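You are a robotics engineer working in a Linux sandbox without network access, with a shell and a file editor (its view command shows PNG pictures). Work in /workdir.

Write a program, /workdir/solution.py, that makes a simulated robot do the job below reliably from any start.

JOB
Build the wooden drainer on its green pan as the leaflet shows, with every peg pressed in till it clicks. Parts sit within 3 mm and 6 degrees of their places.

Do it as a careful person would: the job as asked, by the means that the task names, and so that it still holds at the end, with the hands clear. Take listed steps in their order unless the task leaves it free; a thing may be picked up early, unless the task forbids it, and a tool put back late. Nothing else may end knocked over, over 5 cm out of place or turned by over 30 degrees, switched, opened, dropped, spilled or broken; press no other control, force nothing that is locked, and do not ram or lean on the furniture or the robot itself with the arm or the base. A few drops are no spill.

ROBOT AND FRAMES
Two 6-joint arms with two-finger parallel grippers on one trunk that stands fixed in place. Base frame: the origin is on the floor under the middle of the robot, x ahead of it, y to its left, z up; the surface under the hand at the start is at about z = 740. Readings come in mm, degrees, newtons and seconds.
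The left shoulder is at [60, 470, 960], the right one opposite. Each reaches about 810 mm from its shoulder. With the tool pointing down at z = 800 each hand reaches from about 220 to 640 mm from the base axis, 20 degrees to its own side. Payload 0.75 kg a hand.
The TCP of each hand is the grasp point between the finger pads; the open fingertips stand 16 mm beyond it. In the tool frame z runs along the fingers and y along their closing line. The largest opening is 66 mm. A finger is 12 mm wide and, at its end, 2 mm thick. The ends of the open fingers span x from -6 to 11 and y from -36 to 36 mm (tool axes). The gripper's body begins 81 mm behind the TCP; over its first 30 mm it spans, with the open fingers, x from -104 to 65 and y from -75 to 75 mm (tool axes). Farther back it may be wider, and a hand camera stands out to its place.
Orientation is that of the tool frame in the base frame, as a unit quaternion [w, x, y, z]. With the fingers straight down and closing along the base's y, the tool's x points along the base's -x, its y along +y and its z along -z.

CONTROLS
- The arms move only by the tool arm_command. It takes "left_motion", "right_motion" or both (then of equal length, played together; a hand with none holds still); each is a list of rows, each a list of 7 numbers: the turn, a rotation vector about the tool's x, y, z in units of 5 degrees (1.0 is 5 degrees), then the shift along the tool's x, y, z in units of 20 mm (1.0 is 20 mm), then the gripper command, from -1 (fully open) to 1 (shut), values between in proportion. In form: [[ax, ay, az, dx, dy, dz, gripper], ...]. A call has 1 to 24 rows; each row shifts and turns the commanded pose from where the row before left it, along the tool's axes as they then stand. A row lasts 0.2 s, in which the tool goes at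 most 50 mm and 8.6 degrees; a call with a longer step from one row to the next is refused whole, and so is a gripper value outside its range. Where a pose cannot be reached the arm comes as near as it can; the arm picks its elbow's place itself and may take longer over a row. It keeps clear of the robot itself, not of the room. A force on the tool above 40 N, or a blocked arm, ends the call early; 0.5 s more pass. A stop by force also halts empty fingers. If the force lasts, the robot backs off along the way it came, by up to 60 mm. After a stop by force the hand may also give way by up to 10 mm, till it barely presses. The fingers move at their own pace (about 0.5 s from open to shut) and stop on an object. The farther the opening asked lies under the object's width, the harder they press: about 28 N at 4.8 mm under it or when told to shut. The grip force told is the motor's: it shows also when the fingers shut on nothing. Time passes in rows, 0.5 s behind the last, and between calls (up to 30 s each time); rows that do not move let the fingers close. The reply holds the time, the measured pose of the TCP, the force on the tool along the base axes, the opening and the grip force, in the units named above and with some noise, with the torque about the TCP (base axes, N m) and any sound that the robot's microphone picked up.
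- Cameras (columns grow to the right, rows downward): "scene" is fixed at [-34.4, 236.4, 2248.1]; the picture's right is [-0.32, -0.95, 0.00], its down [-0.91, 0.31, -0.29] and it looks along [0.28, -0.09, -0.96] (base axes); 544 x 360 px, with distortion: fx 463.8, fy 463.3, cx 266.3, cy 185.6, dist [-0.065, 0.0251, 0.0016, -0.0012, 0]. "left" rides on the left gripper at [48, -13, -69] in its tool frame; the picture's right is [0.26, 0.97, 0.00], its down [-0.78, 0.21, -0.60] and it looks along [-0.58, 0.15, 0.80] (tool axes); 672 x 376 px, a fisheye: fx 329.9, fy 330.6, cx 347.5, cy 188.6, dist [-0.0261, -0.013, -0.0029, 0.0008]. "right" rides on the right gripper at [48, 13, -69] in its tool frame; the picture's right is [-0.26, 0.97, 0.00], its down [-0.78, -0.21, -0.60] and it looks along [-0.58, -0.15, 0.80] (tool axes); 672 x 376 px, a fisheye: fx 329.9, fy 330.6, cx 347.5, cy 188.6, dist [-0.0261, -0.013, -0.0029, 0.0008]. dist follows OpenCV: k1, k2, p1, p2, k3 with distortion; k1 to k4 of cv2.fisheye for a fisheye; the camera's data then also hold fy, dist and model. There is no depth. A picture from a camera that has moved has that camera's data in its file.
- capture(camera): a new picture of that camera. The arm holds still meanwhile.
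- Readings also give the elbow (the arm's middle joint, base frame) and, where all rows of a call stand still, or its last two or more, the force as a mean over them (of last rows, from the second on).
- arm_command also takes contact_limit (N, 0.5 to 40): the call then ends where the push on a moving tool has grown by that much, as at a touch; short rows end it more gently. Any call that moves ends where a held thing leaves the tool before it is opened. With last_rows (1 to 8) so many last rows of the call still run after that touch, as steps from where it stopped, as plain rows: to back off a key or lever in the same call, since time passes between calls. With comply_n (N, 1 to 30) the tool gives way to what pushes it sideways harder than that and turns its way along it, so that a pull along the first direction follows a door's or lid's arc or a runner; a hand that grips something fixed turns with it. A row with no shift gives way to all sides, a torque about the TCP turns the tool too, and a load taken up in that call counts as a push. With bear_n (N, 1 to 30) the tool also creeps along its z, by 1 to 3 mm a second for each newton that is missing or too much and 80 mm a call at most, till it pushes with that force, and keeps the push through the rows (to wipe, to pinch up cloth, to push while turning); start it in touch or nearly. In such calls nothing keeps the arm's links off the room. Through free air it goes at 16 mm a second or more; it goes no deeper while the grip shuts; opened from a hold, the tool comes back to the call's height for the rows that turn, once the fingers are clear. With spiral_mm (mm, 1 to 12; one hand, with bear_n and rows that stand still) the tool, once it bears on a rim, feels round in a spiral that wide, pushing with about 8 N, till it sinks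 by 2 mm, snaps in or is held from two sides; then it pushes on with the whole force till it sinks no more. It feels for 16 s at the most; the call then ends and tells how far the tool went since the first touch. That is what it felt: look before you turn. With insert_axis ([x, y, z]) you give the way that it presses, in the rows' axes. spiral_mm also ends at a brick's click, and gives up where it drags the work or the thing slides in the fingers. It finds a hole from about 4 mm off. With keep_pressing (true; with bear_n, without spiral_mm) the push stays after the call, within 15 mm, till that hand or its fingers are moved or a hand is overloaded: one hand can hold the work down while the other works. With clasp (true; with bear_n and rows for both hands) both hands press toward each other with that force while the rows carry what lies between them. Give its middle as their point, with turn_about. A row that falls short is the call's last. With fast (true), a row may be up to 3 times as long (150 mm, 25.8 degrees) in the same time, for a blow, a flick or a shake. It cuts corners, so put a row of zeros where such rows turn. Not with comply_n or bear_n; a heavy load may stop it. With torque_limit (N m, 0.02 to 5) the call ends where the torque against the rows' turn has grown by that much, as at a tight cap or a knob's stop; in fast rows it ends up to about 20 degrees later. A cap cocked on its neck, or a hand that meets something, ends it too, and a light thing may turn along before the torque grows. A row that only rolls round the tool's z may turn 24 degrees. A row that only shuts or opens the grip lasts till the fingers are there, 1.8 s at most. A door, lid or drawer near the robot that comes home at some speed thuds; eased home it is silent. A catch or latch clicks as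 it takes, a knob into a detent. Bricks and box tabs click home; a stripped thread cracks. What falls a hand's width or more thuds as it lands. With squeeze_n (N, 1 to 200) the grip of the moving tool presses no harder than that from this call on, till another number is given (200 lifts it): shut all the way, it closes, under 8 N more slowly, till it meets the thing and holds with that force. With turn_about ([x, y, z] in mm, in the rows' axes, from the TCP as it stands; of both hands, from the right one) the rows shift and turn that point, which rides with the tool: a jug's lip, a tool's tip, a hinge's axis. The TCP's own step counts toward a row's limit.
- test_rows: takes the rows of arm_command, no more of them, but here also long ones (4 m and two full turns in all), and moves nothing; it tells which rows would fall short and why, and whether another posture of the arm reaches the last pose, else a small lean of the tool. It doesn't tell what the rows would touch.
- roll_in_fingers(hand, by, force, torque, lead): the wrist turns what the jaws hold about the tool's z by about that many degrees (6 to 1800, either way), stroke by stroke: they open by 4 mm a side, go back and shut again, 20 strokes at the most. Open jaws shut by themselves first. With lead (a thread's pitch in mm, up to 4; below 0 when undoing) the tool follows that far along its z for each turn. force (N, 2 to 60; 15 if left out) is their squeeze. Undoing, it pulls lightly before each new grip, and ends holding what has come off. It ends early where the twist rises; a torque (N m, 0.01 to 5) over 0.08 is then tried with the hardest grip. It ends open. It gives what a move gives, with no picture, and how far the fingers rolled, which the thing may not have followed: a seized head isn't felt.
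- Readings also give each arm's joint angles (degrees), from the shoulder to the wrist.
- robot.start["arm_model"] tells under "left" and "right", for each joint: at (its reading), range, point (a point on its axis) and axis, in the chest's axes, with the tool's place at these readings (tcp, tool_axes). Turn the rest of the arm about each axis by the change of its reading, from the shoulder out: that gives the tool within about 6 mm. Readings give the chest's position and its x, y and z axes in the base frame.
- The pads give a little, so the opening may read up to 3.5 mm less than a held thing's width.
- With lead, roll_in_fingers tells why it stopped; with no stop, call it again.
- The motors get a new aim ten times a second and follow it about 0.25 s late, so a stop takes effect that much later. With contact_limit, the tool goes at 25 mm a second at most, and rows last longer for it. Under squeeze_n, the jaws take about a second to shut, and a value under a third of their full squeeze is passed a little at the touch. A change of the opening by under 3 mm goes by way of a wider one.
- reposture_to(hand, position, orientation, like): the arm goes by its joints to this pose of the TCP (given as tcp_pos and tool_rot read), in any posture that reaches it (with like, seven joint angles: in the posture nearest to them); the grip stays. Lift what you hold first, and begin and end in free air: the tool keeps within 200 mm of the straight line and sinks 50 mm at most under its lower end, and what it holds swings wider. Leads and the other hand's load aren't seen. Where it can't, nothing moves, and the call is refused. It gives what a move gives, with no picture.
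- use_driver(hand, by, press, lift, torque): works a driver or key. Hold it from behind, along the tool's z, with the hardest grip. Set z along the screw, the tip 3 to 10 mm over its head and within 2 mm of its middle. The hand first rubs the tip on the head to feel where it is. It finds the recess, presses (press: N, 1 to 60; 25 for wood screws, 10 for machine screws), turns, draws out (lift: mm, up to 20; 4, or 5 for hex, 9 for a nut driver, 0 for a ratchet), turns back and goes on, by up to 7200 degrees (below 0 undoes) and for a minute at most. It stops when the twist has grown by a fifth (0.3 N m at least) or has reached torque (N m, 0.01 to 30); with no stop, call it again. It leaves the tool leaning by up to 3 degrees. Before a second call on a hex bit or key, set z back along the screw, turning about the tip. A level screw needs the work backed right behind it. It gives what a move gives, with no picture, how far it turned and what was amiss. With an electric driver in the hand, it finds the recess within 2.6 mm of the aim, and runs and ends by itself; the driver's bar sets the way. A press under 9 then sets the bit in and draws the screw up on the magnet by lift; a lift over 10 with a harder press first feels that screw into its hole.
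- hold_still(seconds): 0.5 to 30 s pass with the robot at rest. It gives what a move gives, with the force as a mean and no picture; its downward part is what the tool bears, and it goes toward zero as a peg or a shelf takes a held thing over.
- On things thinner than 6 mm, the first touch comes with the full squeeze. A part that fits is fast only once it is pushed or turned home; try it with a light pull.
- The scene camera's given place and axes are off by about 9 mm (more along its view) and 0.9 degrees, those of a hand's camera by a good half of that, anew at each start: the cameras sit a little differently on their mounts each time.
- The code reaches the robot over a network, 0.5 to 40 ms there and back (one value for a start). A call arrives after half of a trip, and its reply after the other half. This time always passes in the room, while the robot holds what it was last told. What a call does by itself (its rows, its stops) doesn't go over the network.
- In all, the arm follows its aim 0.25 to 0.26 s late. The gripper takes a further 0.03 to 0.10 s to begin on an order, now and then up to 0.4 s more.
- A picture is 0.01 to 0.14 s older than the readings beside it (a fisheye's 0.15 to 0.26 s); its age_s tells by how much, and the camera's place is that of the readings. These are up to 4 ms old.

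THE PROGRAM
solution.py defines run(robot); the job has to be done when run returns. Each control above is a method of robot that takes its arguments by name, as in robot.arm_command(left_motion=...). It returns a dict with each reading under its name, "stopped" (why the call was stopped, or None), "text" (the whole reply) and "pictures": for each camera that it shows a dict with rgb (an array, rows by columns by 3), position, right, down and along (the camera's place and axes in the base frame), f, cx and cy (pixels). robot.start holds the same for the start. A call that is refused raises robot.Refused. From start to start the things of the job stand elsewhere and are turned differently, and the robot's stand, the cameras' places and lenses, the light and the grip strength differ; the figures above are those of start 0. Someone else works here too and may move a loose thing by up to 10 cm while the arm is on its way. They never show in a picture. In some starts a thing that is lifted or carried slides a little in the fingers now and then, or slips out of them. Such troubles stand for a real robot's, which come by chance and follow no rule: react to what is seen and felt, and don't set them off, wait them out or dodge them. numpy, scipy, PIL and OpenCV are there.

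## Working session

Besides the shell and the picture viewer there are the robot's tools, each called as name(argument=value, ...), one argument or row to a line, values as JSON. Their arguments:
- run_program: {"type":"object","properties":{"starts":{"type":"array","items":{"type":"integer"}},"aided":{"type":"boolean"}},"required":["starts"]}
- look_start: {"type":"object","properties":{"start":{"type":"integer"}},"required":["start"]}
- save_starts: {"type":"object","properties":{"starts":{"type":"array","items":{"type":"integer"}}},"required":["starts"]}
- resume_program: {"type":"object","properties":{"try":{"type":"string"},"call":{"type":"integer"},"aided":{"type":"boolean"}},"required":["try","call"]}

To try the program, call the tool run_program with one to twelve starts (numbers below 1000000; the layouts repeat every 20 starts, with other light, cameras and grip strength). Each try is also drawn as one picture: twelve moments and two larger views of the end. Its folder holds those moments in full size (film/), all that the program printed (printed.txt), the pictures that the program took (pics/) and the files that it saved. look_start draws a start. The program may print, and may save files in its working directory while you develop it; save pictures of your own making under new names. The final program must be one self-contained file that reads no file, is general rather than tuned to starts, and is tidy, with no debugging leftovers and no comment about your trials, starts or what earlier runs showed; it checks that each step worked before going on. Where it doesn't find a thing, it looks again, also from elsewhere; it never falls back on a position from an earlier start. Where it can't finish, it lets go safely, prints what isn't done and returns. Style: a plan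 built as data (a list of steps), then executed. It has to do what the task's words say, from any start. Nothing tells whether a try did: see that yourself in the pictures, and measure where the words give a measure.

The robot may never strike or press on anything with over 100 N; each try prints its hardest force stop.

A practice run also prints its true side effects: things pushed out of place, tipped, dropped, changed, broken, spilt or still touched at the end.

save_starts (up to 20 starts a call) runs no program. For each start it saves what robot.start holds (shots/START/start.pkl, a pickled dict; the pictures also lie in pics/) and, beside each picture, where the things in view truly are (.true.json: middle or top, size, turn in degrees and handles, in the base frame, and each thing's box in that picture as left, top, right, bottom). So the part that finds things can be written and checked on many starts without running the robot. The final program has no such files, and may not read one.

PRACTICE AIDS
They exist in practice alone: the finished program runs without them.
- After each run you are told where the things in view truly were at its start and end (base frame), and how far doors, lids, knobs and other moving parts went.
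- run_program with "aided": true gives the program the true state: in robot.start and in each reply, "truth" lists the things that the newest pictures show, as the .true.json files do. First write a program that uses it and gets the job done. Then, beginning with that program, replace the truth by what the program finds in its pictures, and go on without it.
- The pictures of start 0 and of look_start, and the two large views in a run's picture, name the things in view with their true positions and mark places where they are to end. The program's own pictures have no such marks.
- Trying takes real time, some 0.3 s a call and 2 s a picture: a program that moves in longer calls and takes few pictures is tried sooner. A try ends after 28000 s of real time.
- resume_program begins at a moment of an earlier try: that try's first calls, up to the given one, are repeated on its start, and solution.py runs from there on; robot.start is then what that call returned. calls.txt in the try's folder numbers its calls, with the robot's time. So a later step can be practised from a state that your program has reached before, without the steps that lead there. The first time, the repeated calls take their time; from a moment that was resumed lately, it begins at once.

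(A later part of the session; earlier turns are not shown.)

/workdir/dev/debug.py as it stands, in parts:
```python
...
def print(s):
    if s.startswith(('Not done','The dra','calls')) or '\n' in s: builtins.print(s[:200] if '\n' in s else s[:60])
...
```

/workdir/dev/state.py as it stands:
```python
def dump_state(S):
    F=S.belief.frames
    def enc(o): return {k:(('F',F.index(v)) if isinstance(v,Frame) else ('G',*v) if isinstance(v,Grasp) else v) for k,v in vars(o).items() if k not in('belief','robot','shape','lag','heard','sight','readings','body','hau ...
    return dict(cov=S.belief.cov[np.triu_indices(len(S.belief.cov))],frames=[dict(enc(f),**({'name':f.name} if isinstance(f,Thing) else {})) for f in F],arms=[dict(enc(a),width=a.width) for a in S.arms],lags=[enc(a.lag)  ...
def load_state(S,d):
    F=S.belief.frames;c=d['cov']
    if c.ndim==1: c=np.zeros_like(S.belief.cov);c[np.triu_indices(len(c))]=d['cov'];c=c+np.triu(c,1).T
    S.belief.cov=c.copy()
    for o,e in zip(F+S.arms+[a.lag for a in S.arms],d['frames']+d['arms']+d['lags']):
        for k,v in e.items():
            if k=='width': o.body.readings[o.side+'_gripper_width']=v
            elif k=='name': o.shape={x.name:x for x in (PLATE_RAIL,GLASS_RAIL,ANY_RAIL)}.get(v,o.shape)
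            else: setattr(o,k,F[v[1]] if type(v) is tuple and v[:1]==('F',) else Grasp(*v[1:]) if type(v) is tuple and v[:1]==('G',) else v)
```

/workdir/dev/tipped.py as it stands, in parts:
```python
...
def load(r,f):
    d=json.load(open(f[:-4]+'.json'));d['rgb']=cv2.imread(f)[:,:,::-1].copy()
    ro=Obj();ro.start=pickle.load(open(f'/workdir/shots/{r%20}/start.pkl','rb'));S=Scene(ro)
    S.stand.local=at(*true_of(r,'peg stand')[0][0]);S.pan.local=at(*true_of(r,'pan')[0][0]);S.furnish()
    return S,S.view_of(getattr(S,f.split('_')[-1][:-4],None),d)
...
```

```bash
cd /workdir && cat dev/debug.py; cat dev/x_resume.py; cat dev/pics.py; cat dev/smoke.py; sed -n 425,495p runs/040_start147/calls.txt | paste - - - | cut -c1-150
```

```text
# ---- dev only
import pickle,time,os,traceback
np.set_printoptions(suppress=True,precision=2,linewidth=200)
exec(open('/workdir/dev/state.py').read())
class DBG: n=0;pic=0;t=0;scene=None;view=[];fits=[];depth=0;f=None
def log(*a):
    if DBG.f is None: DBG.f=open('log.txt','w');os.makedirs('ov',exist_ok=True)
    builtins.print(f'[{DBG.n}]',*a,file=DBG.f,flush=True)
def flush_view():
    while DBG.view:
        rec,k=DBG.view.pop();pickle.dump((*rec,dump_state(DBG.scene)),open(f'ov/{k}.pkl','wb'))
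class Spy:
    def __init__(s,r): s.r=r;s.start=r.start;s.Refused=r.Refused
    def __getattr__(s,name):
        def f(**k):
            (name=='capture' or flush_view());DBG.n+=1;r=getattr(s.r,name)(**k);DBG.last=r
            if name=='capture' and 'heard' in r['text']: log('  say',r['text'][:300])
            if 'time_s' in r:
                DBG.t=r['time_s']
                extra=[l for l in r['text'].split('\n') if not l.startswith(('left_','right_','chest','time_s','left joints','right joints','stops so far'))]
                if extra: log('  say',' | '.join(extra)[:300])
            return r
        return f
def _wrap(cls,name,fn):
    old=getattr(cls,name)
    if isinstance(vars(cls).get(name),staticmethod): old=(lambda o:lambda s,*a,**k:o(*a,**k))(old)
    setattr(cls,name,lambda *a,**k:fn(old,*a,**k))
def _init(old,s,r): DBG.scene=s;old(s,r)
_wrap(Scene,'__init__',_init)
def _cap(old,s,arm=None):
    v=old(s,arm);DBG.view.append(((dump_state(s),arm and arm.side,dict(v.data,rgb=None)),DBG.n));return v
_wrap(Scene,'capture',_cap)
def _fit(old,m,*a,**k): DBG.fit=old(m,*a,**k);return DBG.fit
_wrap(Matcher,'fit',_fit)
def _measure(old,s,v,t,al): r=old(s,v,t,al);DBG.fits.append((r,t.local));return r
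_wrap(Scene,'measure',_measure)
def _track(old,s,v,t,*a,**k):
    l0,pv=t.local,t.pivot;DBG.fits=[];r=old(s,v,t,*a,**k);sc=lambda f:'/'.join(f'{100*x:.0f}' for x in f[0][0])
    jump=[f for f in DBG.fits[1:] if f[1] is t.local]
    if v: log('   trk',''.join('LRS'[[s.left.eye,s.right.eye,s.overhead].index(x.eye)] for x in v),t.name,r,'sc'+sc(DBG.fits[0]),*(['JUMP',sc(jump[0])] if jump else []),step_of(inverse(l0@pv)@t.local@pv).round(1))
    return r
_wrap(Scene,'track',_track)
def _sight(old,s,v,*a):
    for t,f in old(s,v,*a):
        W=v.eye.world()@f.placed;log('   saw',t.name,f'sc{f.score:.2f} sh{f.share:.2f}',W[:3,3].round(),round(heading(W[:3,0])),round(angle_between(W[:3,2],EZ)));yield t,f
_wrap(Scene,'sightings',_sight)
def _follow(old,a,path,pace=1.0,force=None,**k):
    q0=a.joints;c0=a.commanded;r=old(a,path,pace,force,**k);T,G=chain(a.joints)[-1],chain(path[-1])[-1]
    log('   mov',a.side[0],a.tool.world()[:3,3].round(),'err',(T-G)[:3,3].round(1),f'{norm(turn_of(inverse(G)@T)):.1f}deg',*(['q',a.joints.round()] if abs(q0-a.joints).max()>15 else []),*(['F',np.array(force),a.body.readings[a.side+'_contact_force']] if force is not None else []));return r
_wrap(Arm,'follow',_follow)
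MOVES=[]
def _learn(old,l,*a): MOVES.append((l is DBG.scene.right.lag,DBG.n,*[np.array(x) for x in a],l.lead(a[0],a[2])));return old(l,*a)
_wrap(Lag,'learn',_learn)
def _tr(old,s,*a): log('TROUBLE',*a);old(s,*a)
_wrap(Trouble,'__init__',_tr)
def _nm(x):
    if isinstance(x,(list,)) and len(x)<9: return ','.join(map(_nm,x))
    return getattr(x,'name',None) or getattr(x,'side',None) or (f'{x:.1f}' if isinstance(x,(int,float)) else '')
def trace(cls,names):
    for n in names.split():
        if hasattr(cls,n):
            def f(old,s,*a,_n=n,**k):
                log(_n,*map(_nm,a),f't={DBG.t:.0f}');r=old(s,*a,**k)
                if isinstance(r,(bool,np.bool_,np.ndarray,float)): log(_n,'->',r)
                return r
            _wrap(cls,n,f)
trace(Scout,'find study plate_likeness');trace(Worker,'pick seize hand_over place aim sink wiggle press release check spot_for slide_pan set_down push_home');trace(Builder,'recover')
def _gaps(old,s):
    if DBG.gap!=(DBG.n,s): DBG.gap=(DBG.n,s);log('miss ->',s.miss())
    return old(s)
DBG.gap=None;_wrap(Seat,'gaps',_gaps)
def _co(old,s,step):
    if 'within' not in step.title: log('STEP',step.title.replace('fit the ','').replace(' of the','').replace(' rail',''))
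    return old(s,step)
_wrap(Builder,'carry_out',_co)
def _grip(old,a,o):
    r=old(a,o)
    if o==0: log('   width',a.width,a.body.readings[a.side+'_grip_force'])
    return r
_wrap(Arm,'grip',_grip)
import builtins
def print(s):
    if s.startswith(('Not done','The dra','calls')) or '\n' in s: builtins.print(s[:200] if '\n' in s else s[:60])
_run=globals().get('run')
def run(robot):
    t0=time.time()
    try: (globals().get('experiment') or _run)(Spy(robot))
    except BaseException: log(traceback.format_exc());print(traceback.format_exc()[-200:])
    pickle.dump(MOVES,open('moves.pkl','wb'))
    flush_view();print(f'calls {DBG.n} sim {DBG.t:.0f}s real {time.time()-t0:.0f}s cpu {time.process_time():.0f}s')
# resume_program helper: /workdir/dev/resume.txt = "RUN CALL first step title" (CALL must be a capture with an ov file)
def experiment(robot):
    pos=[np.array(p['position']) for p in robot.start['pictures'].values()]
    r,n,title=min((l.strip().split(' ',2) for l in open('/workdir/dev/resume.txt')),key=lambda x:min(norm(p-pickle.load(open(f'/workdir/runs/{x[0]}/ov/{x[1]}.pkl','rb'))[2]['position']) for p in pos));DBG.n=int(n)
    now=robot.start;robot.start=pickle.load(open(f"/workdir/shots/{int(r.split('start')[1])%20}/start.pkl",'rb'))
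    B=Builder(robot);S=B.scene;S.body.readings.update(now)
    d=pickle.load(open(f'/workdir/runs/{r}/ov/{n}.pkl','rb'));d=dict(d[-1],arms=d[0]['arms']);load_state(S,d);S.furnish()
    plan=make_plan(B);k=[i for i,s in enumerate(plan) if title in s.title][0]
    for s in plan[:k]:
        if s.title.startswith('fit'):
            seat=s.arguments[0];seat.thing=min((t for t in S.things if t.shape is seat.shape),key=lambda t:norm((t.world()-seat.pose())[:3,3]));seat.thing.seated=True;seat.clicked=seat.shape.round
    import glob;k0=min(int(os.path.basename(f)[:-4]) for f in glob.glob(f'/workdir/runs/{r}/ov/*.pkl') if int(os.path.basename(f)[:-4])>26)
    B.pan_place=B.planner.near_wall()[:3,3]+pickle.load(open(f'/workdir/runs/{r}/ov/{k0}.pkl','rb'))[-1]['frames'][S.belief.frames.index(S.pan)]['local'][:3,3]-S.pan.local[:3,3]
    for t in S.things: t.fallen=not t.found
    for s in plan[k:k+(1 if 'divider' in title else 3)]:
        if not B.carry_out(s): builtins.print('Not done',s.title);break
    B.clear_hands()
import sys,glob,os,cv2
import numpy as np
r,a,b=sys.argv[1],int(sys.argv[2]),int(sys.argv[3]);step=int(sys.argv[4]) if len(sys.argv)>4 else 1
n=lambda f:int(os.path.basename(f).split('_')[0])
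P=sorted([f for f in glob.glob(f'/workdir/runs/{r}/pics/*.png') if a<=n(f)<=b],key=n)[::step]
ims=[]
for f in P[:25]:
    im=cv2.resize(cv2.imread(f),(336,188),interpolation=cv2.INTER_AREA);cv2.putText(im,os.path.basename(f),(5,15),0,.5,(0,255,255));ims.append(im)
while len(ims)%5: ims.append(ims[0]*0)
cv2.imwrite('/workdir/view/a.png',np.vstack([np.hstack(ims[i:i+5]) for i in range(0,len(ims),5)]))
# runs solution.py for some calls against pictures of an old run
__name__='x';exec(open('/workdir/dev/fake.py').read());import runpy
class R(Fake):
    def capture(s,camera):
        s.calls+=1
        if s.calls>14: raise KeyboardInterrupt('smoke ok')
        p=dict(s.start['pictures'][camera])
        if camera!='scene':
            c=s.T[camera]@inverse(s.T0[camera])@camera_pose(p);p.update(right=c[:3,0],down=c[:3,1],along=c[:3,2],position=c[:3,3])
        return {'pictures':{camera:p},'text':''}
r=R(10);r.T0=dict(r.T);os.chdir('/tmp');runpy.run_path('/workdir/solution.py')['run'](r)
425 624.4 s arm_command	426 624.4 s capture	427 626.0 s arm_command
428 626.0 s capture	429 627.3 s arm_command	430 629.5 s arm_command
431 629.5 s capture	432 633.3 s arm_command	433 638.8 s arm_command
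434 640.4 s arm_command	435 640.4 s capture	436 640.5 s capture
437 642.9 s arm_command	438 642.9 s capture	439 643.0 s capture
440 644.8 s arm_command	441 644.8 s capture	442 644.9 s capture
443 646.7 s arm_command	444 646.7 s capture	445 646.8 s capture
446 648.6 s arm_command	447 648.6 s capture	448 648.7 s capture
449 654.5 s arm_command	450 656.3 s arm_command	451 657.2 s arm_command
452 657.2 s capture	453 657.3 s capture	454 663.2 s arm_command
455 665.5 s arm_command	456 666.6 s arm_command	457 666.7 s capture
458 666.7 s capture	459 668.2 s arm_command	460 671.5 s arm_command
461 671.5 s capture	462 671.5 s capture	463 673.5 s arm_command
464 675.4 s arm_command	465 676.8 s arm_command	466 676.8 s capture
467 676.8 s capture	468 683.2 s arm_command	469 684.2 s arm_command
470 686.7 s arm_command	471 686.8 s capture	472 688.6 s arm_command
473 688.6 s capture	474 690.5 s arm_command	475 690.5 s capture
476 691.9 s arm_command	477 693.5 s arm_command	478 694.4 s arm_command
479 696.4 s arm_command	480 697.7 s arm_command	481 697.8 s capture
482 700.0 s arm_command	483 700.0 s capture	484 702.5 s arm_command
485 702.5 s capture	486 704.3 s arm_command	487 704.3 s capture
488 705.9 s arm_command	489 706.8 s arm_command	490 708.8 s arm_command
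491 710.1 s arm_command	492 710.1 s capture	493 712.2 s arm_command
494 712.2 s capture	495 714.2 s arm_command	
```

```bash
cd /workdir && cat src/j_looking.py; cat src/g_scene.py
```

```text
# ---------------------------------------------------------------- moving and looking

PARKED = pose(DOWN, (150, 0, 80))


class Scout:
    """Moves the arms through free air and finds the things with their cameras."""

    def __init__(self, scene, planner):
        self.scene, self.planner = scene, planner

    def travel(self, arm, joints):
        path = self.planner.route(arm, joints)
        if path is None:
            raise Trouble(f"the {arm.side} arm finds no free way")
        arm.follow(path)

    def park(self, arm):
        """Takes the arm out of the way, after the other one if that bars it."""
        joints = joints_for(PARKED)
        if abs(arm.joints - joints).max() > 5:
            if self.planner.route(arm, joints) is None:
                self.travel(self.scene.other(arm), joints)
            self.travel(arm, joints)

    def go(self, arm, joints, opening=None):
        """Moves the arm there, after the other one has made way unless it holds something."""
        if not self.scene.other(arm).load:
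            self.park(self.scene.other(arm))
        if opening is not None:
            arm.opening = opening
        self.travel(arm, joints.clip(JOINT_LOW, JOINT_HIGH))

    def face(self, point, distance, arms=None, tried=None, slant=0):
        """Turns the hand that has it easiest to the point, along another ray than the tried ones; gives its arm."""
        tried = [] if tried is None else tried
        points = point + np.vstack([rz(np.arange(0, 360, 30))[:, :, 0] * distance * share for share in (0.09, 0.24, 0.4)])
        offers = [(*self.planner.vantage(arm, points, distance, slant, tried), arm) for arm in arms or self.scene.arms]
        _, joints, ray, arm = min(offers, key=lambda offer: offer[0])
        if joints is None:
            return None
        tried.append(ray)
        self.go(arm, joints, None if arm.load else OPEN)
        return arm

    def look_at(self, point, distance=290, arms=None, tried=None, slant=0):
        arm = self.face(point, distance, arms, tried, slant)
        return arm and self.scene.capture(arm)

    def hints(self, things):
        """Places worth a look: where the things were, where the overhead camera has them, then all the table."""
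        def known():
            return [thing.world()[:3, 3] for thing in things if thing.world()[:3, 3].any()]

        yield from known()
        for arm in self.scene.arms:
            self.park(arm)
        view, (low, high) = self.scene.capture(), self.scene.table
        for _ in range(2):
            for kind, fit in list(self.scene.sightings(view, [thing for thing in things if not thing.found], low, high))[:len(things) + 1]:
                if any(thing.shape is kind.shape and not thing.found for thing in things):
                    yield (view.eye.world() @ fit.placed)[:3, 3]
        middle = np.mean(known() or [self.scene.stand.local[:3, 3]], 0)
        spots = itertools.product(np.arange(low[0] + 100, high[0], 200), np.arange(low[1] + 100, high[1], 200), [TABLE])
        yield from sorted(map(np.array, spots), key=lambda spot: norm(spot - middle))

    def find(self, things):
        """Finds the things. Unless all turn up none counts as found, since one may have been taken for another.

        What is missing then is next looked for as if it had fallen.
        """
        things = [thing for thing in things if not thing.found]
        if not things:
            return
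        for spot in self.hints(things):
            tried = []
            for _ in range(2):
                missing = [thing for thing in things if not thing.found]
                view = self.look_at(np.r_[spot[:2], TABLE + 30], tried=tried)
                if view:
                    self.scene.detect(view, missing, *np.clip([spot[:2] - 130, spot[:2] + 130], *self.scene.table))
                if sum(self.confirm(thing, tried[-1:]) for thing in missing if thing.found):
                    break
            if all(thing.found for thing in things):
                return
        missing = [thing for thing in things if not thing.found]
        for thing in missing:
            thing.fallen = thing.shape not in (PAN, STAND)
        self.scene.lose(*things)
        raise Trouble("not found: " + ", ".join(thing.name for thing in missing))

    def confirm(self, thing, tried):
        """Tells whether a thing just found shows from a second side as well; if not, it is lost again."""
        enough = CERTAIN + (0.07 if thing.shape.tint is WOOD else -0.05)
        for _ in range(3):
            view = self.look_at(thing.world()[:3, 3], 270, tried=tried)
            if view and self.scene.measure([view], thing, False)[0].max(initial=0) > enough:
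                if thing.shape is POT and abs(thing.world()[2, 2]) < 0.5 and not self.find_mouth(thing):
                    break
                return True
        self.scene.lose(thing)
        return False

    def find_mouth(self, pot):
        """Tells the mouth of a lying pot from its plain bottom; False if neither can be seen."""
        tried, end_for_end = list(rz(np.arange(0, 360, 15))[:, :, 0] @ pot.world()[:3, :3].T), pose(rx(180))
        for _ in range(5):
            view = self.look_at(pot.world()[:3, 3], 230, tried=tried, slant=50)
            if view and self.scene.track([view], pot, slack=SHOVED):
                if (inverse(pot.world()) @ view.eye.world())[2, 3] < 0:
                    pot.relabel(end_for_end)
                hollowness = self.scene.hollowness(view, pot)
                if hollowness is not None:
                    pot.relabel(end_for_end if hollowness < 0.11 else pose())
                    return True
        return False

    def plate_likeness(self, rail):
        """From 0 for a glass rail to 1 for a plate rail; a half if its holes show from no side."""
        tried = []
        for _ in range(4):
            view = self.look_at(rail.world()[:3, 3], 250, tried=tried)
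            if view and self.scene.track([view], rail, slack=SHOVED):
                likeness = self.scene.extra_holes(view, rail)
                if likeness is not None:
                    return likeness
        return 0.5

    def sort_rails(self):
        """Tells the glass rail from the plate rails by the holes that it lacks."""
        rails = self.scene.rails
        self.find(rails)
        likenesses = [self.plate_likeness(rail) for rail in rails]
        least, second = sorted(likenesses)[:2]
        if second - least < 0.15:
            self.scene.lose(*rails)
            raise Trouble("the rails all look alike")
        for rail, likeness in zip(rails, likenesses):
            rail.shape = GLASS_RAIL if likeness == least else PLATE_RAIL

    def study(self, arm, thing, views):
        """Sees the thing from several sides, which also shows where the arm truly is."""
        tried = []
        for _ in range(views + 3):
            view = self.look_at(thing.world()[:3, 3] + 30 * EZ, 270, [arm], tried)
            views -= bool(view and self.scene.track([view], thing))
            if not views:
                return
        self.scene.lose(thing)
        raise Trouble(f"the {arm.side} hand does not see the {thing.name}")

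    def locate(self, thing, arms):
        """Finds the stand or the pan, and has each of the hands take its bearings from it."""
        self.find([thing])
        for arm in arms:
            self.study(arm, thing, 2 + (arm is self.scene.left))
# ---------------------------------------------------------------- the scene

HAND_BOXES = [((-27, -76, -122), (27, 76, -78)), ((-27, -55, -78), (27, 55, -60)), ((27, -27, -98), (66, 27, -60)),
              ((-106, -24, -142), (-27, 24, -92)), ((-28, -32, -230), (28, 32, -122))]
FINGER_EDGE = [(-19.06, 4.95, -34), (-10, 2.42, -9), (-1.1, -0.12, 15), (8.9, 0.29, 16), (16.87, 20.54, -26.5)]
FLAT = np.array([0.05, 0.05, 8, 50, 50, 0.2])
ANYHOW = np.array([8.0, 8, 8, 50, 50, 8])
SNUG = np.array([0.5, 0.5, 0.5, 0.4, 0.4, 0.4])
SHOVED = np.array([2.0, 2.0, 3.0, 5.0, 5.0, 3.0])
TRUSTED, CERTAIN, CLEAR = 0.45, 0.6, 0.75


def box(frame, low, high):
    return frame @ at(*np.add(low, high) / 2), abs(np.subtract(high, low)) / 2


def arm_boxes(links):
    upper, fore, _, tool = links
    return [box(upper, (-30, -35, 0), (70, 35, 330)), box(fore, (-30, -45, -30), (330, 45, 30))] + [
        box(tool, *corners) for corners in HAND_BOXES]


def hand_and_arm(arm, joints=None):
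    links = arm.frames(arm.joints if joints is None else joints)
    return arm_boxes(links) + finger_boxes(links[-1], arm.width if joints is None else OPEN)


def finger_shape(side):
    shape = Shape("finger", (0, 0, 0))
    shape.path(np.array(FINGER_EDGE) * (1, side, 1), 1, -side, spacing=1.0)
    return shape


TABLE_BOX = box(at(0, 0, TABLE), (0, -1000, -100), (1200, 1000, 0))
TRUNK_BOXES = [box(pose(), (-300, -300, 0), (60, 300, 1600)), box(pose(), (0, -300, 0), (110, 300, 970))]
FINGERS = {side: finger_shape(side) for side in (-1, 1)}


class Thing(Frame):
    """A part of the kit. Its haunts are pairs of parent and pose into which it may drop."""

    def __init__(self, belief, shape):
        super().__init__(belief, None, pose(), np.zeros(6))
        self.shape, self.found, self.fallen = shape, False, False
        self.haunts, self.maybe_reversed, self.seated, self.seen = [], False, False, None

    @property
    def name(self):
        return self.shape.name


class Scene:
    """What the robot knows of its arms and of the things, kept up to date from pictures."""

    def __init__(self, robot):
        self.body, self.belief, self.things = Body(robot), Belief(), []
        self.left, self.right = self.arms = [Arm(self.body, self.belief, side) for side in SHOULDERS]
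        self.overhead = Frame(self.belief, None, camera_pose(robot.start["pictures"]["scene"]), (0.7, 0.7, 0.7, 7, 7, 14))
        self.room, self.table = [TABLE_BOX, *TRUNK_BOXES], np.array([(220, -600), (800, 400)])
        self.pan, self.stand, self.pot = map(self.add, (PAN, STAND, POT))
        self.rails = [self.add(ANY_RAIL) for _ in range(3)]
        self.bearers = [self.add(BEARER) for _ in BEARERS_X]
        for shape, local in ON_STAND:
            self.add(shape).put(self.stand, local, SNUG)
        for arm in self.arms:
            arm.sight = View(arm.eye, robot.start["pictures"][arm.side])
            self.calibrate(arm, arm.sight)
            self.cover_fingers(arm.sight, arm)

    def add(self, shape):
        self.things.append(Thing(self.belief, shape))
        return self.things[-1]

    def other(self, arm):
        return self.left if arm is self.right else self.right

    def holder(self, thing):
        return next((arm for arm in self.arms if arm.load is thing), None)

    def furnish(self):
        """From the stand and the pan follow the table's corners, the leaflet behind the pan and the wall on the left."""
        (x, y), middle = self.stand.local[:2, 3], self.pan.local[1, 3]
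        self.table = np.array([(x - 135, y - 340), (x + 330, y + 1030)])
        self.room = [TABLE_BOX, *TRUNK_BOXES, box(pose(ry(30), (x + 230, middle, TABLE)), (0, -260, 0), (150, 260, 305)),
                     box(at(x, y + 1037, TABLE), (-800, 0, 0), (800, 300, 1000))]

    def on_table(self, point):
        return clearance(np.array([(*point[:2], TABLE + 15)]), 0, self.room) > 5

    def lose(self, *things):
        for each in self.things:
            each.found &= not any(map(each.rides_on, things))

    def capture(self, arm=None):
        name = arm.side if arm else "scene"
        return self.view_of(arm, self.body.call("capture", camera=name)["pictures"][name])

    def view_of(self, arm, data):
        """The picture as a view that knows what the robot's own parts hide."""
        view = View(arm.eye if arm else self.overhead, data)
        if arm:
            arm.read_pose(camera_pose(data) @ inverse(arm.mount))
            if not arm.load and arm.calibrations < 6:
                self.calibrate(arm, view)
            self.cover_fingers(view, arm)
        for each in self.arms:
            for frame, half in hand_and_arm(each) if each is not arm else ():
                placed = inverse(view.eye.world()) @ frame
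                if arm:
                    view.blockers.append((block(half), placed))
                else:
                    view.cover(apply(placed, lattice(-half, half, 1000)), 2)
        return view

    @staticmethod
    def cover_fingers(view, arm):
        for side, hull in itertools.product((-1, 1), FINGER_HULLS):
            view.cover(apply(inverse(arm.eye.local), (hull + EY * arm.width / 2) * (1, side, 1)), 4)

    def calibrate(self, arm, view):
        """Places the hand's camera by the outline of the fingers."""
        fingers = [(shape, at(0, side * arm.width / 2, 0)) for side, shape in FINGERS.items()]
        placed, _, cov = self.belief.relative(view.eye, arm.tool)
        fit = Matcher(view, fingers).fit(placed, cov + np.diag(SNUG ** 2))
        if fit and fit.score > 0.5:
            self.fuse(view, arm.tool, fit)
            arm.calibrations += 1

    def fuse(self, view, frame, fit):
        distrust = 1 + (max(0, CERTAIN + 0.05 - fit.score) / 0.07) ** 2
        self.belief.fuse(view.eye, frame, fit.placed, fit.info, fit.pull, distrust * fit.floor)

    def matcher(self, view, thing, alone=False):
        """Matches the thing, and unless alone all that rides on it; the other things may hide it.

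        A held one hides a little more, lest its outline be taken for the edge of its seat.
        """
        group = [each for each in self.things if each is thing or (not alone and each.rides_on(thing))]
        to_thing, to_camera = inverse(thing.world()), inverse(view.eye.world())
        others = [(block(each.shape.half + 1.2) if self.holder(each) and not each.shape.round else each.shape, to_camera @ each.world())
                  for each in self.things if each.found and each not in group]
        return Matcher(view, [(each.shape, to_thing @ each.world()) for each in group], others + view.blockers)

    def measure(self, views, thing, alone):
        """Fits the thing where it is expected in each view, and takes in the good fits; gives the scores that count."""
        scores = []
        for view in views:
            placed, _, cov = self.belief.relative(view.eye, thing)
            fit = self.matcher(view, thing, alone).fit(placed, 1.5 * cov + np.diag((SNUG / 2) ** 2))
            if fit and fit.seen > 12 and (fit.score > TRUSTED or fit.share > 0.3):
                scores.append((fit.score, np.sqrt(min(fit.seen, 100))))
                if fit.score > TRUSTED:
                    self.fuse(view, thing, fit)
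        return np.reshape(scores, (-1, 2)).T

    def track(self, views, thing, alone=False, slack=None):
        """Follows the thing in the views. True if it is there, False if not, None if that cannot be seen.

        With slack, it may have moved by about that step or be mistaken by one of its repeats.
        That is believed only where the views, taken together, then fit clearly better.
        """
        before = self.belief.state()
        scores, weights = self.measure(views, thing, alone)
        if not len(scores):
            return None
        merit, best = np.average(scores, 0, weights), scores.max()
        if slack is not None and merit < (CLEAR if thing.shape in ENTRY else CERTAIN):
            to_beat, enough, kept = max(merit + 0.09, (merit + CLEAR) / 2), 0.84 * weights.sum(), self.belief.state()
            for repeat, first in itertools.product((0, *thing.shape.repeats[:2 * int(merit < CERTAIN + 0.05)]), range(len(views))):
                self.belief.restore(before)
                thing.relabel(at(repeat, 0, 0))
                thing.doubt(slack)
                scores, weights = self.measure(views[first:] + views[:first], thing, alone)
                if weights.sum() > enough and np.average(scores, 0, weights) > to_beat + 0.03 * bool(repeat):
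                    to_beat, best, kept = np.average(scores, 0, weights), scores.max(), self.belief.state()
            self.belief.restore(kept)
        return bool(best > TRUSTED)

    def extra_holes(self, view, rail):
        """How clearly the view shows the holes that only a plate rail has; None if their places are out of sight."""
        placed = inverse(view.eye.world()) @ rail.world()
        if angle_between(inverse(placed)[:3, 3], EZ) > 65:
            return None
        fit = Matcher(view, [(EXTRA_HOLES, pose())], self.matcher(view, rail).blockers).fit(placed, np.diag((SNUG / 2) ** 2))
        return fit.score if fit and fit.share > 0.7 else None

    @staticmethod
    def hollowness(view, pot):
        """How much the top of a lying pot looks like a mouth, ribbed and darker above; None if it is out of sight."""
        top, half = pot.world() @ at(0, 0, POT.half[2]), (POT.half - 9) * (1, 1, 0)
        placed, points = inverse(view.eye.world()) @ top, lattice(-half, half, 2)
        uv = view.project(apply(placed, points))
        shown = view.shows(uv)
        if angle_between(inverse(placed)[:3, 3], EZ) > 68 or shown.mean() < 0.7:
            return None
        points, light = points[shown], np.log(view.colours(uv[shown][None])[0].clip(0).sum(1) + 9)
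        slopes = np.polynomial.polynomial.polyvander2d(*(points[:, :2] / half[:2]).T, (2, 3))
        ribs, above = light - slopes @ np.linalg.pinv(slopes) @ light, points @ top[2, :3] > 0
        return ribs.std() + (np.median(light[~above]) - np.median(light[above])) / 4

    def sightings(self, view, things, low, high):
        """Pairs of thing and fit for what of their kinds lies between low and high, the clearest first.

        What has fallen may also lie in the pan or aslant on other parts, and the pot on its side.
        """
        camera, seen, fallen = view.eye.world(), [], any(thing.fallen for thing in things)
        taken = [(thing.shape, inverse(camera) @ thing.world()) for thing in self.things
                 if thing.found and not (fallen and thing is self.pan)]
        lifts, tilt = ((0, 14, 28), 5.0) if fallen else ((0,), 2.5)

        def vacant(shape, placed):
            return self.on_table(camera[:3] @ placed[:, 3]) and not any(overlap(shape, placed, *body) for body in taken)

        for thing in {thing.shape: thing for thing in things}.values():
            matcher, shape = self.matcher(view, thing), thing.shape
            for (rest, yaws, odds), lift in itertools.product(rests(shape, fallen), lifts):
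                rest = shifted(rest, lift * EZ)
                cov = spread((tilt, tilt, 1.5, 3, 3, 6), pose(rest[:3, :3].T))
                guesses = inverse(camera) @ np.array(proposals(view, matcher.bodies, rest, yaws, low, high))
                for guess in itertools.islice((guess for guess in guesses if vacant(shape, guess)), 4 if view.fisheye else 10):
                    fit = matcher.fit(guess, cov)
                    if fit and fit.score > TRUSTED and fit.share > 0.3 and abs(camera[2] @ fit.placed[:, 3] - rest[2, 3]) < 22:
                        seen.append((thing, fit._replace(score=fit.score * odds * matcher.tint_match(fit.placed))))
        for thing, fit in sorted(seen, key=lambda pair: (TRUSTED - pair[1].score) * pair[1].seen):
            if fit.score > TRUSTED and vacant(thing.shape, fit.placed):
                taken.append((thing.shape, fit.placed))
                yield thing, fit

    def in_haunt(self, view, thing):
        matcher = self.matcher(view, thing)
        for parent, local in thing.haunts:
            fit = matcher.fit(inverse(view.eye.world()) @ parent.world() @ local, np.diag(SHOVED ** 2))
            if fit and fit.score > CERTAIN + 0.1 and fit.share > 0.5:
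                thing.put(parent, local, SHOVED)
                self.fuse(view, thing, fit)
                return True
        return False

    def detect(self, view, things, low, high):
        """Looks between low and high for those of the things that are not found."""
        for thing in things:
            thing.found = thing.found or self.in_haunt(view, thing)
        wanted = [thing for thing in things if not thing.found]
        for kind, fit in list(self.sightings(view, wanted, low, high)):
            thing = next((each for each in wanted if each.shape is kind.shape and not each.found), None)
            if thing and fit.score > CERTAIN and fit.share > (0.5 if thing is self.pan else 0.7):
                where = view.eye.world() @ fit.placed
                if thing.shape in (PAN, STAND):
                    height = rests(thing.shape)[0][0][2, 3]
                    thing.put(None, pose(rz(heading(where[:3, 0])), (*where[:2, 3], height)), FLAT)
                else:
                    thing.put(None, where, ANYHOW)
                    thing.maybe_reversed = thing.shape.round
                for each in self.things:
                    each.found |= each.rides_on(thing)
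                self.fuse(view, thing, fit)


def rests(shape, fallen=False):
    """The ways in which a thing may lie on the table, each with the turns to try and its odds."""
    if shape is PAN:
        return [(at(0, 0, TABLE + PAN.half[2]), np.arange(0, 360, 2), 1.0)]
    if shape is STAND:
        return [(at(0, 0, TABLE + MAT), np.arange(-14, 15, 2), 1.0)]
    if shape.round:
        ways = [(ry(90), 180, 1.0)]
    elif shape is DIVIDER:
        ways = [(rx(90), 360, 1.0)]
    elif shape is POT:
        ways = [(rx(0), 180, 1.15)] + fallen * [(rx(90), 180, 0.92), (ry(90), 180, 0.92)]
    else:
        ways = [(rx(0), 180, 1.0), (rx(90), 360, 0.94), (rx(180), 180, 0.86)]
    return [(pose(way, (0, 0, TABLE + MAT / 2 + abs(way[2]) @ shape.half)), np.arange(0, period, 250 / shape.half.max()), odds)
            for way, period, odds in ways]


def box_distance(half, points):
    outside = abs(points) - half
    return norm(np.maximum(outside, 0)) + np.minimum(outside.max(-1), 0)


def overlap(shape, where, other_shape, other_where):
    """Whether two bodies, given in a camera's frame, claim much the same room."""
    for (a, a_pose), (b, b_pose) in itertools.permutations([(shape, where), (other_shape, other_where)]):
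        points = apply(a_pose, lattice(5 - np.maximum(a.half, 5), np.maximum(a.half, 5) - 5, 12))
        inside = [box_distance(b.half, apply(inverse(b_pose), points * scale)) < 1 for scale in (0.93, 0.965, 1, 1.035, 1.07)]
        if np.any(inside, 0).mean() > 0.2:
            return True
    return False
```

```bash
cd /workdir && ls -la --time-style=full-iso runs/040_start137/solution.py runs/040_start147/printed.txt runs/040_start137/printed.txt bak/solution_040.py | cut -c30-; sed -n 160,215p runs/040_start139/calls.txt | paste - - - - | cut -c1-170; python dev/pics.py 040_start139 165 215; cat shots/7/pics/*scene*.true.json | head -c 1200
```

```text
88 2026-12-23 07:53:00.241765747 +0000 bak/solution_040.py
66 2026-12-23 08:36:24.876288678 +0000 runs/040_start137/printed.txt
88 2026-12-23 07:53:45.233211937 +0000 runs/040_start137/solution.py
01 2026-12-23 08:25:23.404260779 +0000 runs/040_start147/printed.txt
160 430.8 s arm_command	161 430.9 s capture	162 433.8 s arm_command	163 439.2 s arm_command
164 440.0 s arm_command	165 440.0 s capture	166 440.1 s capture	167 442.1 s arm_command
168 442.1 s capture	169 442.1 s capture	170 443.5 s arm_command	171 443.5 s capture
172 443.6 s capture	173 445.3 s arm_command	174 445.4 s capture	175 445.4 s capture
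176 450.5 s arm_command	177 450.5 s capture	178 450.6 s capture	179 452.3 s arm_command
180 454.2 s arm_command	181 455.3 s arm_command	182 455.4 s capture	183 455.4 s capture
184 461.9 s arm_command	185 462.6 s arm_command	186 465.5 s arm_command	187 465.5 s capture
188 467.4 s arm_command	189 467.4 s capture	190 469.0 s arm_command	191 469.1 s capture
192 470.4 s arm_command	193 472.6 s arm_command	194 472.6 s capture	195 477.4 s arm_command
196 482.5 s arm_command	197 482.5 s capture	198 482.5 s capture	199 484.9 s arm_command
200 484.9 s capture	201 485.0 s capture	202 486.9 s arm_command	203 486.9 s capture
204 486.9 s capture	205 488.6 s arm_command	206 488.6 s capture	207 488.7 s capture
208 490.4 s arm_command	209 490.4 s capture	210 490.4 s capture	211 492.7 s arm_command
212 494.6 s arm_command	213 495.7 s arm_command	214 495.8 s capture	215 495.8 s capture
{"time_s": 0.0, "things": [{"name": "green drainer pan", "centre": [554.0, 15.0, 747.0], "size": [350.0, 204.0, 14.0], "yaw": -89.0, "tilt": 0, "foot_top_z": [740.0, 754.0], "box": [181, 122, 272, 218]}, {"name": "notched bearer", "centre": [548.0, 289.0, 761.0], "size": [18.0, 176.0, 26.0], "yaw": 96.0, "tilt": 0, "foot_top_z": [748.0, 774.0], "box": [153, 198, 197, 237]}, {"name": "notched bearer", "centre": [566.0, 235.0, 761.0], "size": [18.0, 176.0, 26.0], "yaw": 97.0, "tilt": 0, "foot_top_z": [748.0, 774.0], "box": [163, 185, 207, 222]}, {"name": "plate rail", "centre": [531.0, 484.0, 757.0], "size": [250.0, 20.0, 24.0], "yaw": -170.0, "tilt": 14, "foot_top_z": [740.0, 775.0], "box": [97, 236, 161, 288]}, {"name": "plate rail", "centre": [547.0, 353.0, 760.0], "size": [250.0, 20.0, 24.0], "yaw": 4.0, "tilt": 0, "foot_top_z": [748.0, 772.0], "box": [131, 203, 188, 259]}, {"name": "glass rail", "centre":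 [544.0, 403.0, 760.0], "size": [250.0, 20.0, 24.0], "yaw": 4.0, "tilt": 0, "foot_top_z": [748.0, 772.0], "box": [118, 213, 176, 270]}, {"name": "cream cutlery pot", "centre": [489.0, -508.0, 782.0], "size": [56.0, 110.0, 85.0], "yaw": -127.0, "tilt": 0, "foot_top_z": [740.0, 82
```

View /workdir/view/a.png

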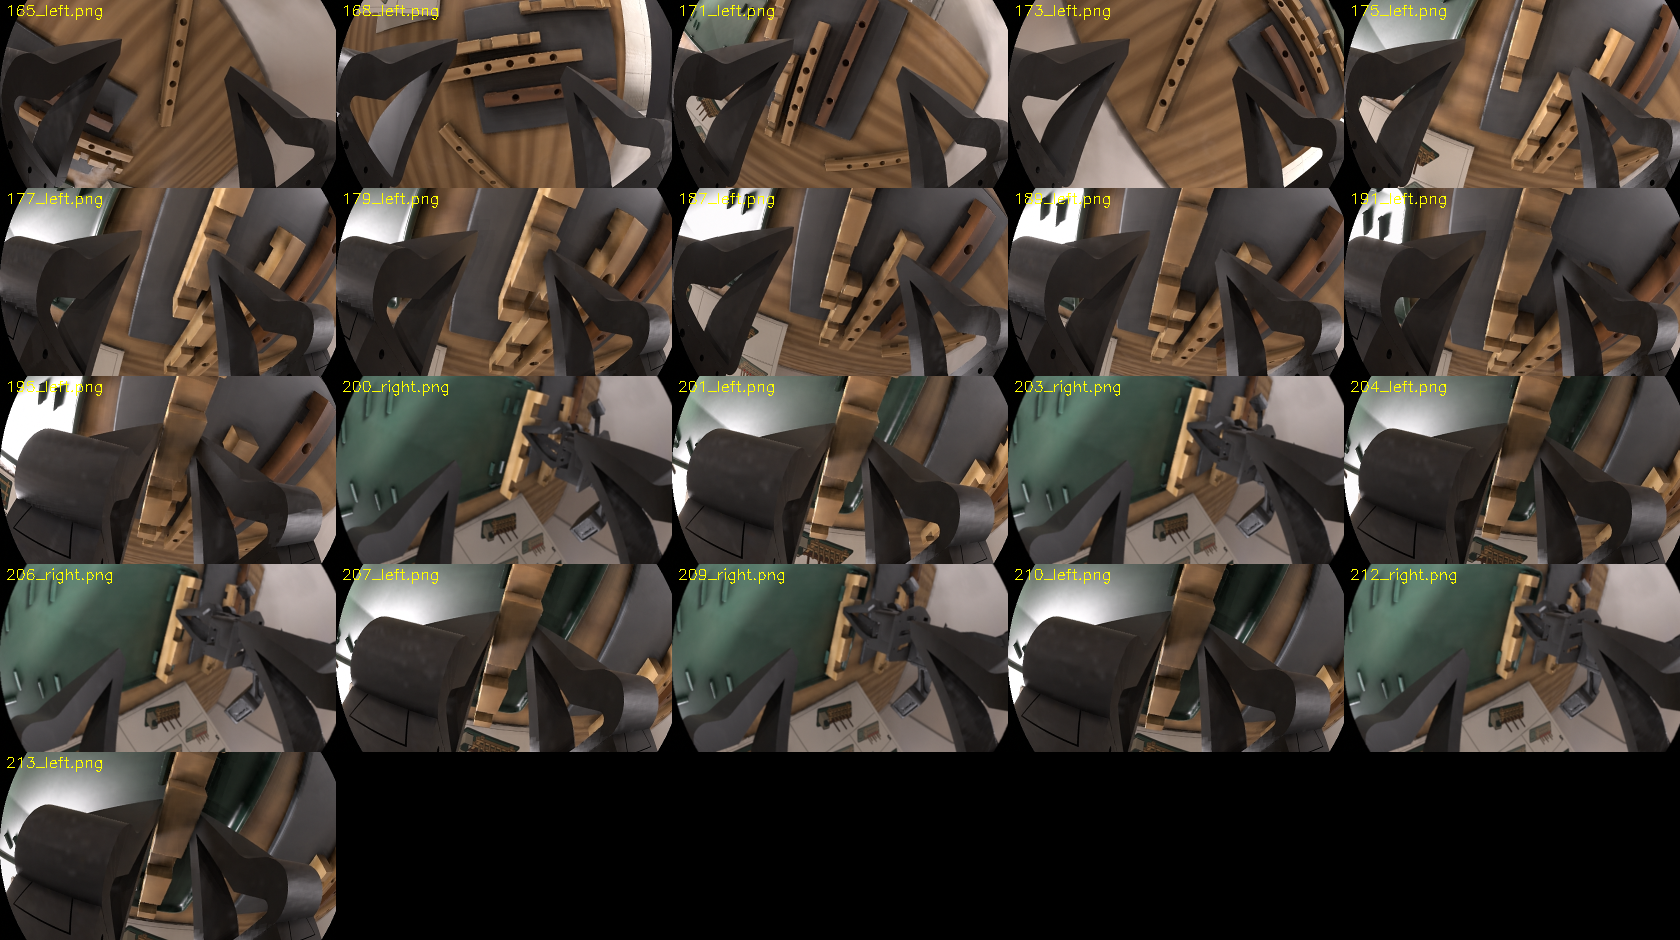

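```bash
cd /workdir && python - <<'E'
import cv2,numpy as np,json
ims=[cv2.imread(f'runs/040_start139/pics/{n}_left.png') for n in (175,177,179,187)]
cv2.imwrite('view/a.png',np.vstack([np.hstack(ims[:2]),np.hstack(ims[2:])]))
for n in (175,177,179,187,189,191,195):
    d=json.load(open(f'runs/040_start139/pics/{n}_left.json'));print(n,{k:d[k] for k in d if k in('position','along','time_s','age_s')})
E
sed -n 60,125p runs/040_start139/calls.txt | paste - - - - | cut -c1-170; ls runs/040_start139/pics/*.png | sed 's/.*\///' | sort -n | head -60 | tr '\n' ' '
```

```text
175 {'position': [375.6, 324.1, 900.5], 'along': [0.5904, 0.2121, -0.7787], 'age_s': 0.17}
177 {'position': [373.5, 323.8, 866.9], 'along': [0.5846, 0.2298, -0.7781], 'age_s': 0.183}
179 {'position': [386.5, 337.9, 853.6], 'along': [0.5936, 0.2654, -0.7597], 'age_s': 0.161}
187 {'position': [318.7, 349.9, 892.3], 'along': [0.6968, 0.2193, -0.6829], 'age_s': 0.179}
189 {'position': [322.9, 354.5, 856.9], 'along': [0.6922, 0.2188, -0.6877], 'age_s': 0.189}
191 {'position': [321.2, 350.9, 833.9], 'along': [0.6881, 0.2159, -0.6927], 'age_s': 0.159}
195 {'position': [322.5, 353.9, 868.3], 'along': [0.6881, 0.2248, -0.69], 'age_s': 0.167}
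60 175.9 s capture	61 181.4 s arm_command	62 181.4 s capture	63 188.4 s arm_command
64 188.5 s capture	65 194.8 s arm_command	66 198.0 s arm_command	67 198.0 s capture
68 202.7 s arm_command	69 205.8 s arm_command	70 205.9 s capture	71 210.3 s arm_command
72 210.3 s capture	73 215.4 s arm_command	74 215.5 s capture	75 221.3 s arm_command
76 221.3 s capture	77 227.7 s arm_command	78 227.7 s capture	79 234.8 s arm_command
80 235.7 s arm_command	81 235.7 s capture	82 242.5 s arm_command	83 244.4 s arm_command
84 244.4 s capture	85 250.2 s arm_command	86 254.8 s arm_command	87 254.8 s capture
88 260.8 s arm_command	89 263.4 s arm_command	90 263.4 s capture	91 269.9 s arm_command
92 269.9 s capture	93 276.7 s arm_command	94 278.7 s arm_command	95 278.7 s capture
96 285.5 s arm_command	97 287.4 s arm_command	98 287.4 s capture	99 294.1 s arm_command
100 297.6 s arm_command	101 297.7 s capture	102 302.5 s arm_command	103 307.1 s arm_command
104 307.1 s capture	105 313.0 s arm_command	106 318.4 s arm_command	107 320.9 s arm_command
108 320.9 s capture	109 327.2 s arm_command	110 331.9 s arm_command	111 332.0 s capture
112 335.7 s arm_command	113 335.8 s capture	114 341.2 s arm_command	115 341.2 s capture
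116 345.3 s arm_command	117 345.4 s capture	118 352.0 s arm_command	119 354.3 s arm_command
120 354.4 s capture	121 356.5 s arm_command	122 356.5 s capture	123 362.1 s arm_command
124 365.6 s arm_command	125 365.6 s capture		
000_left.png 000_right.png 000_scene.png 004_scene.png 006_right.png 010_right.png 014_right.png 017_right.png 019_right.png 022_scene.png 025_right.png 029_left.png 032_left.png 034_left.png 042_left.png 048_right.png 050_right.png 053_scene.png 056_right.png 061_right.png 065_scene.png 067_right.png 070_right.png 072_right.png 076_left.png 080_right.png 082_right.png 085_right.png 088_left.png 092_right.png 094_right.png 097_right.png 099_right.png 102_right.png 105_right.png 109_right.png 112_left.png 116_right.png 118_right.png 122_right.png 125_right.png 129_left.png 132_right.png 137_left.png 141_left.png 143_left.png 145_left.png 147_left.png 151_left.png 153_left.png 156_left.png 158_left.png 161_left.png 163_left.png 165_left.png 168_left.png 171_left.png 173_left.png 175_left.png 177_left.png 
```

View /workdir/view/a.png

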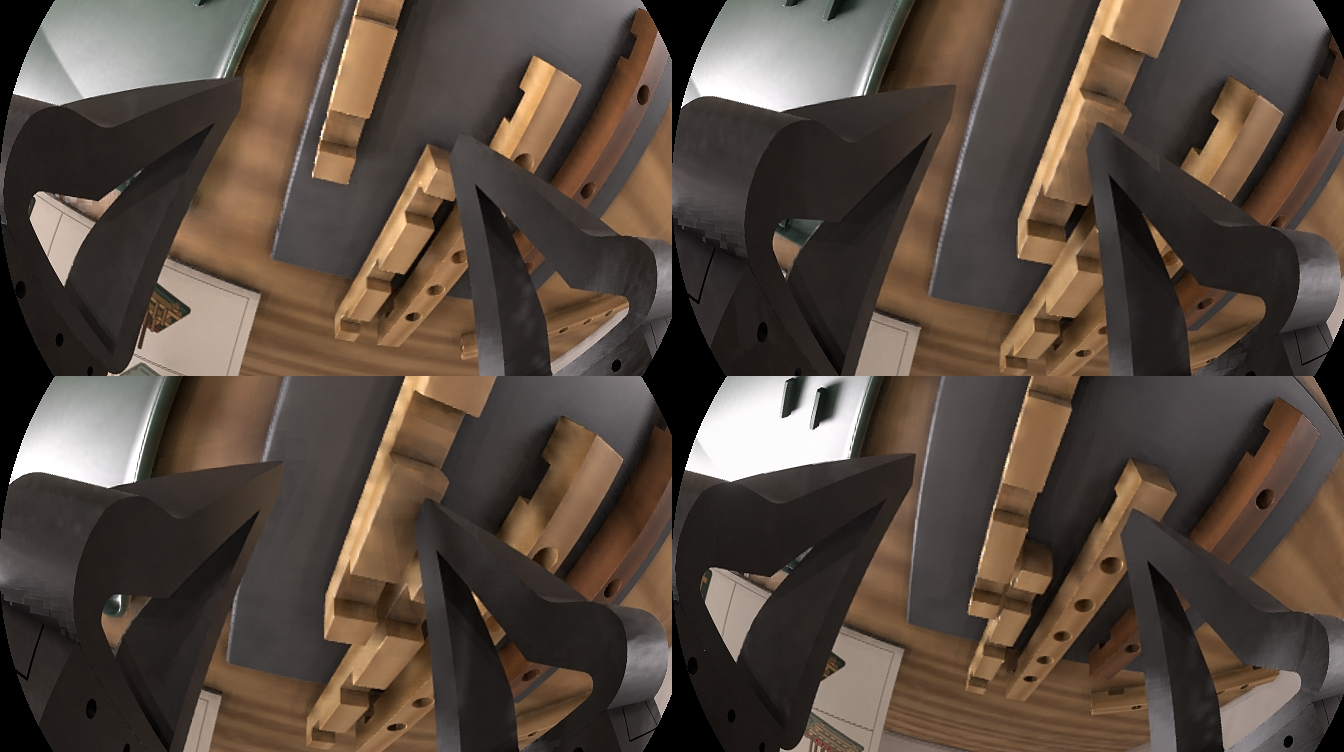

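```bash
cd /workdir && python - <<'E'
import json,glob
for n in (19,7):
  d=json.load(open(glob.glob(f'shots/{n}/pics/*scene*.true.json')[0]))
  for t in d['things']:
    if 'peg' not in t['name'] or 'stand' in t['name']: print(n,t['name'],t['centre'],t['yaw'],t['tilt'])
import cv2,numpy as np
ims=[cv2.imread(f'runs/040_start139/pics/{n}_left.png') for n in (163,168,171,173)]
cv2.imwrite('view/a.png',np.vstack([np.hstack(ims[:2]),np.hstack(ims[2:])]))
E
```

```text
19 green drainer pan [452.0, 115.0, 747.0] -95.0 0
19 notched bearer [532.0, 419.0, 761.0] -84.0 0
19 notched bearer [388.0, 342.0, 761.0] 100.0 0
19 plate rail [557.0, 672.0, 752.0] 126.0 0
19 plate rail [494.0, 453.0, 760.0] 8.0 0
19 glass rail [414.0, 501.0, 760.0] 7.0 0
19 cream cutlery pot [600.0, -307.0, 789.0] 42.0 7
19 green pot divider [525.0, -148.0, 798.0] -90.0 0
7 green drainer pan [554.0, 15.0, 747.0] -89.0 0
7 notched bearer [548.0, 289.0, 761.0] 96.0 0
7 notched bearer [566.0, 235.0, 761.0] 97.0 0
7 plate rail [531.0, 484.0, 757.0] -170.0 14
7 plate rail [547.0, 353.0, 760.0] 4.0 0
7 glass rail [544.0, 403.0, 760.0] 4.0 0
7 cream cutlery pot [489.0, -508.0, 782.0] -127.0 0
7 green pot divider [625.0, -248.0, 798.0] -90.0 0
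```

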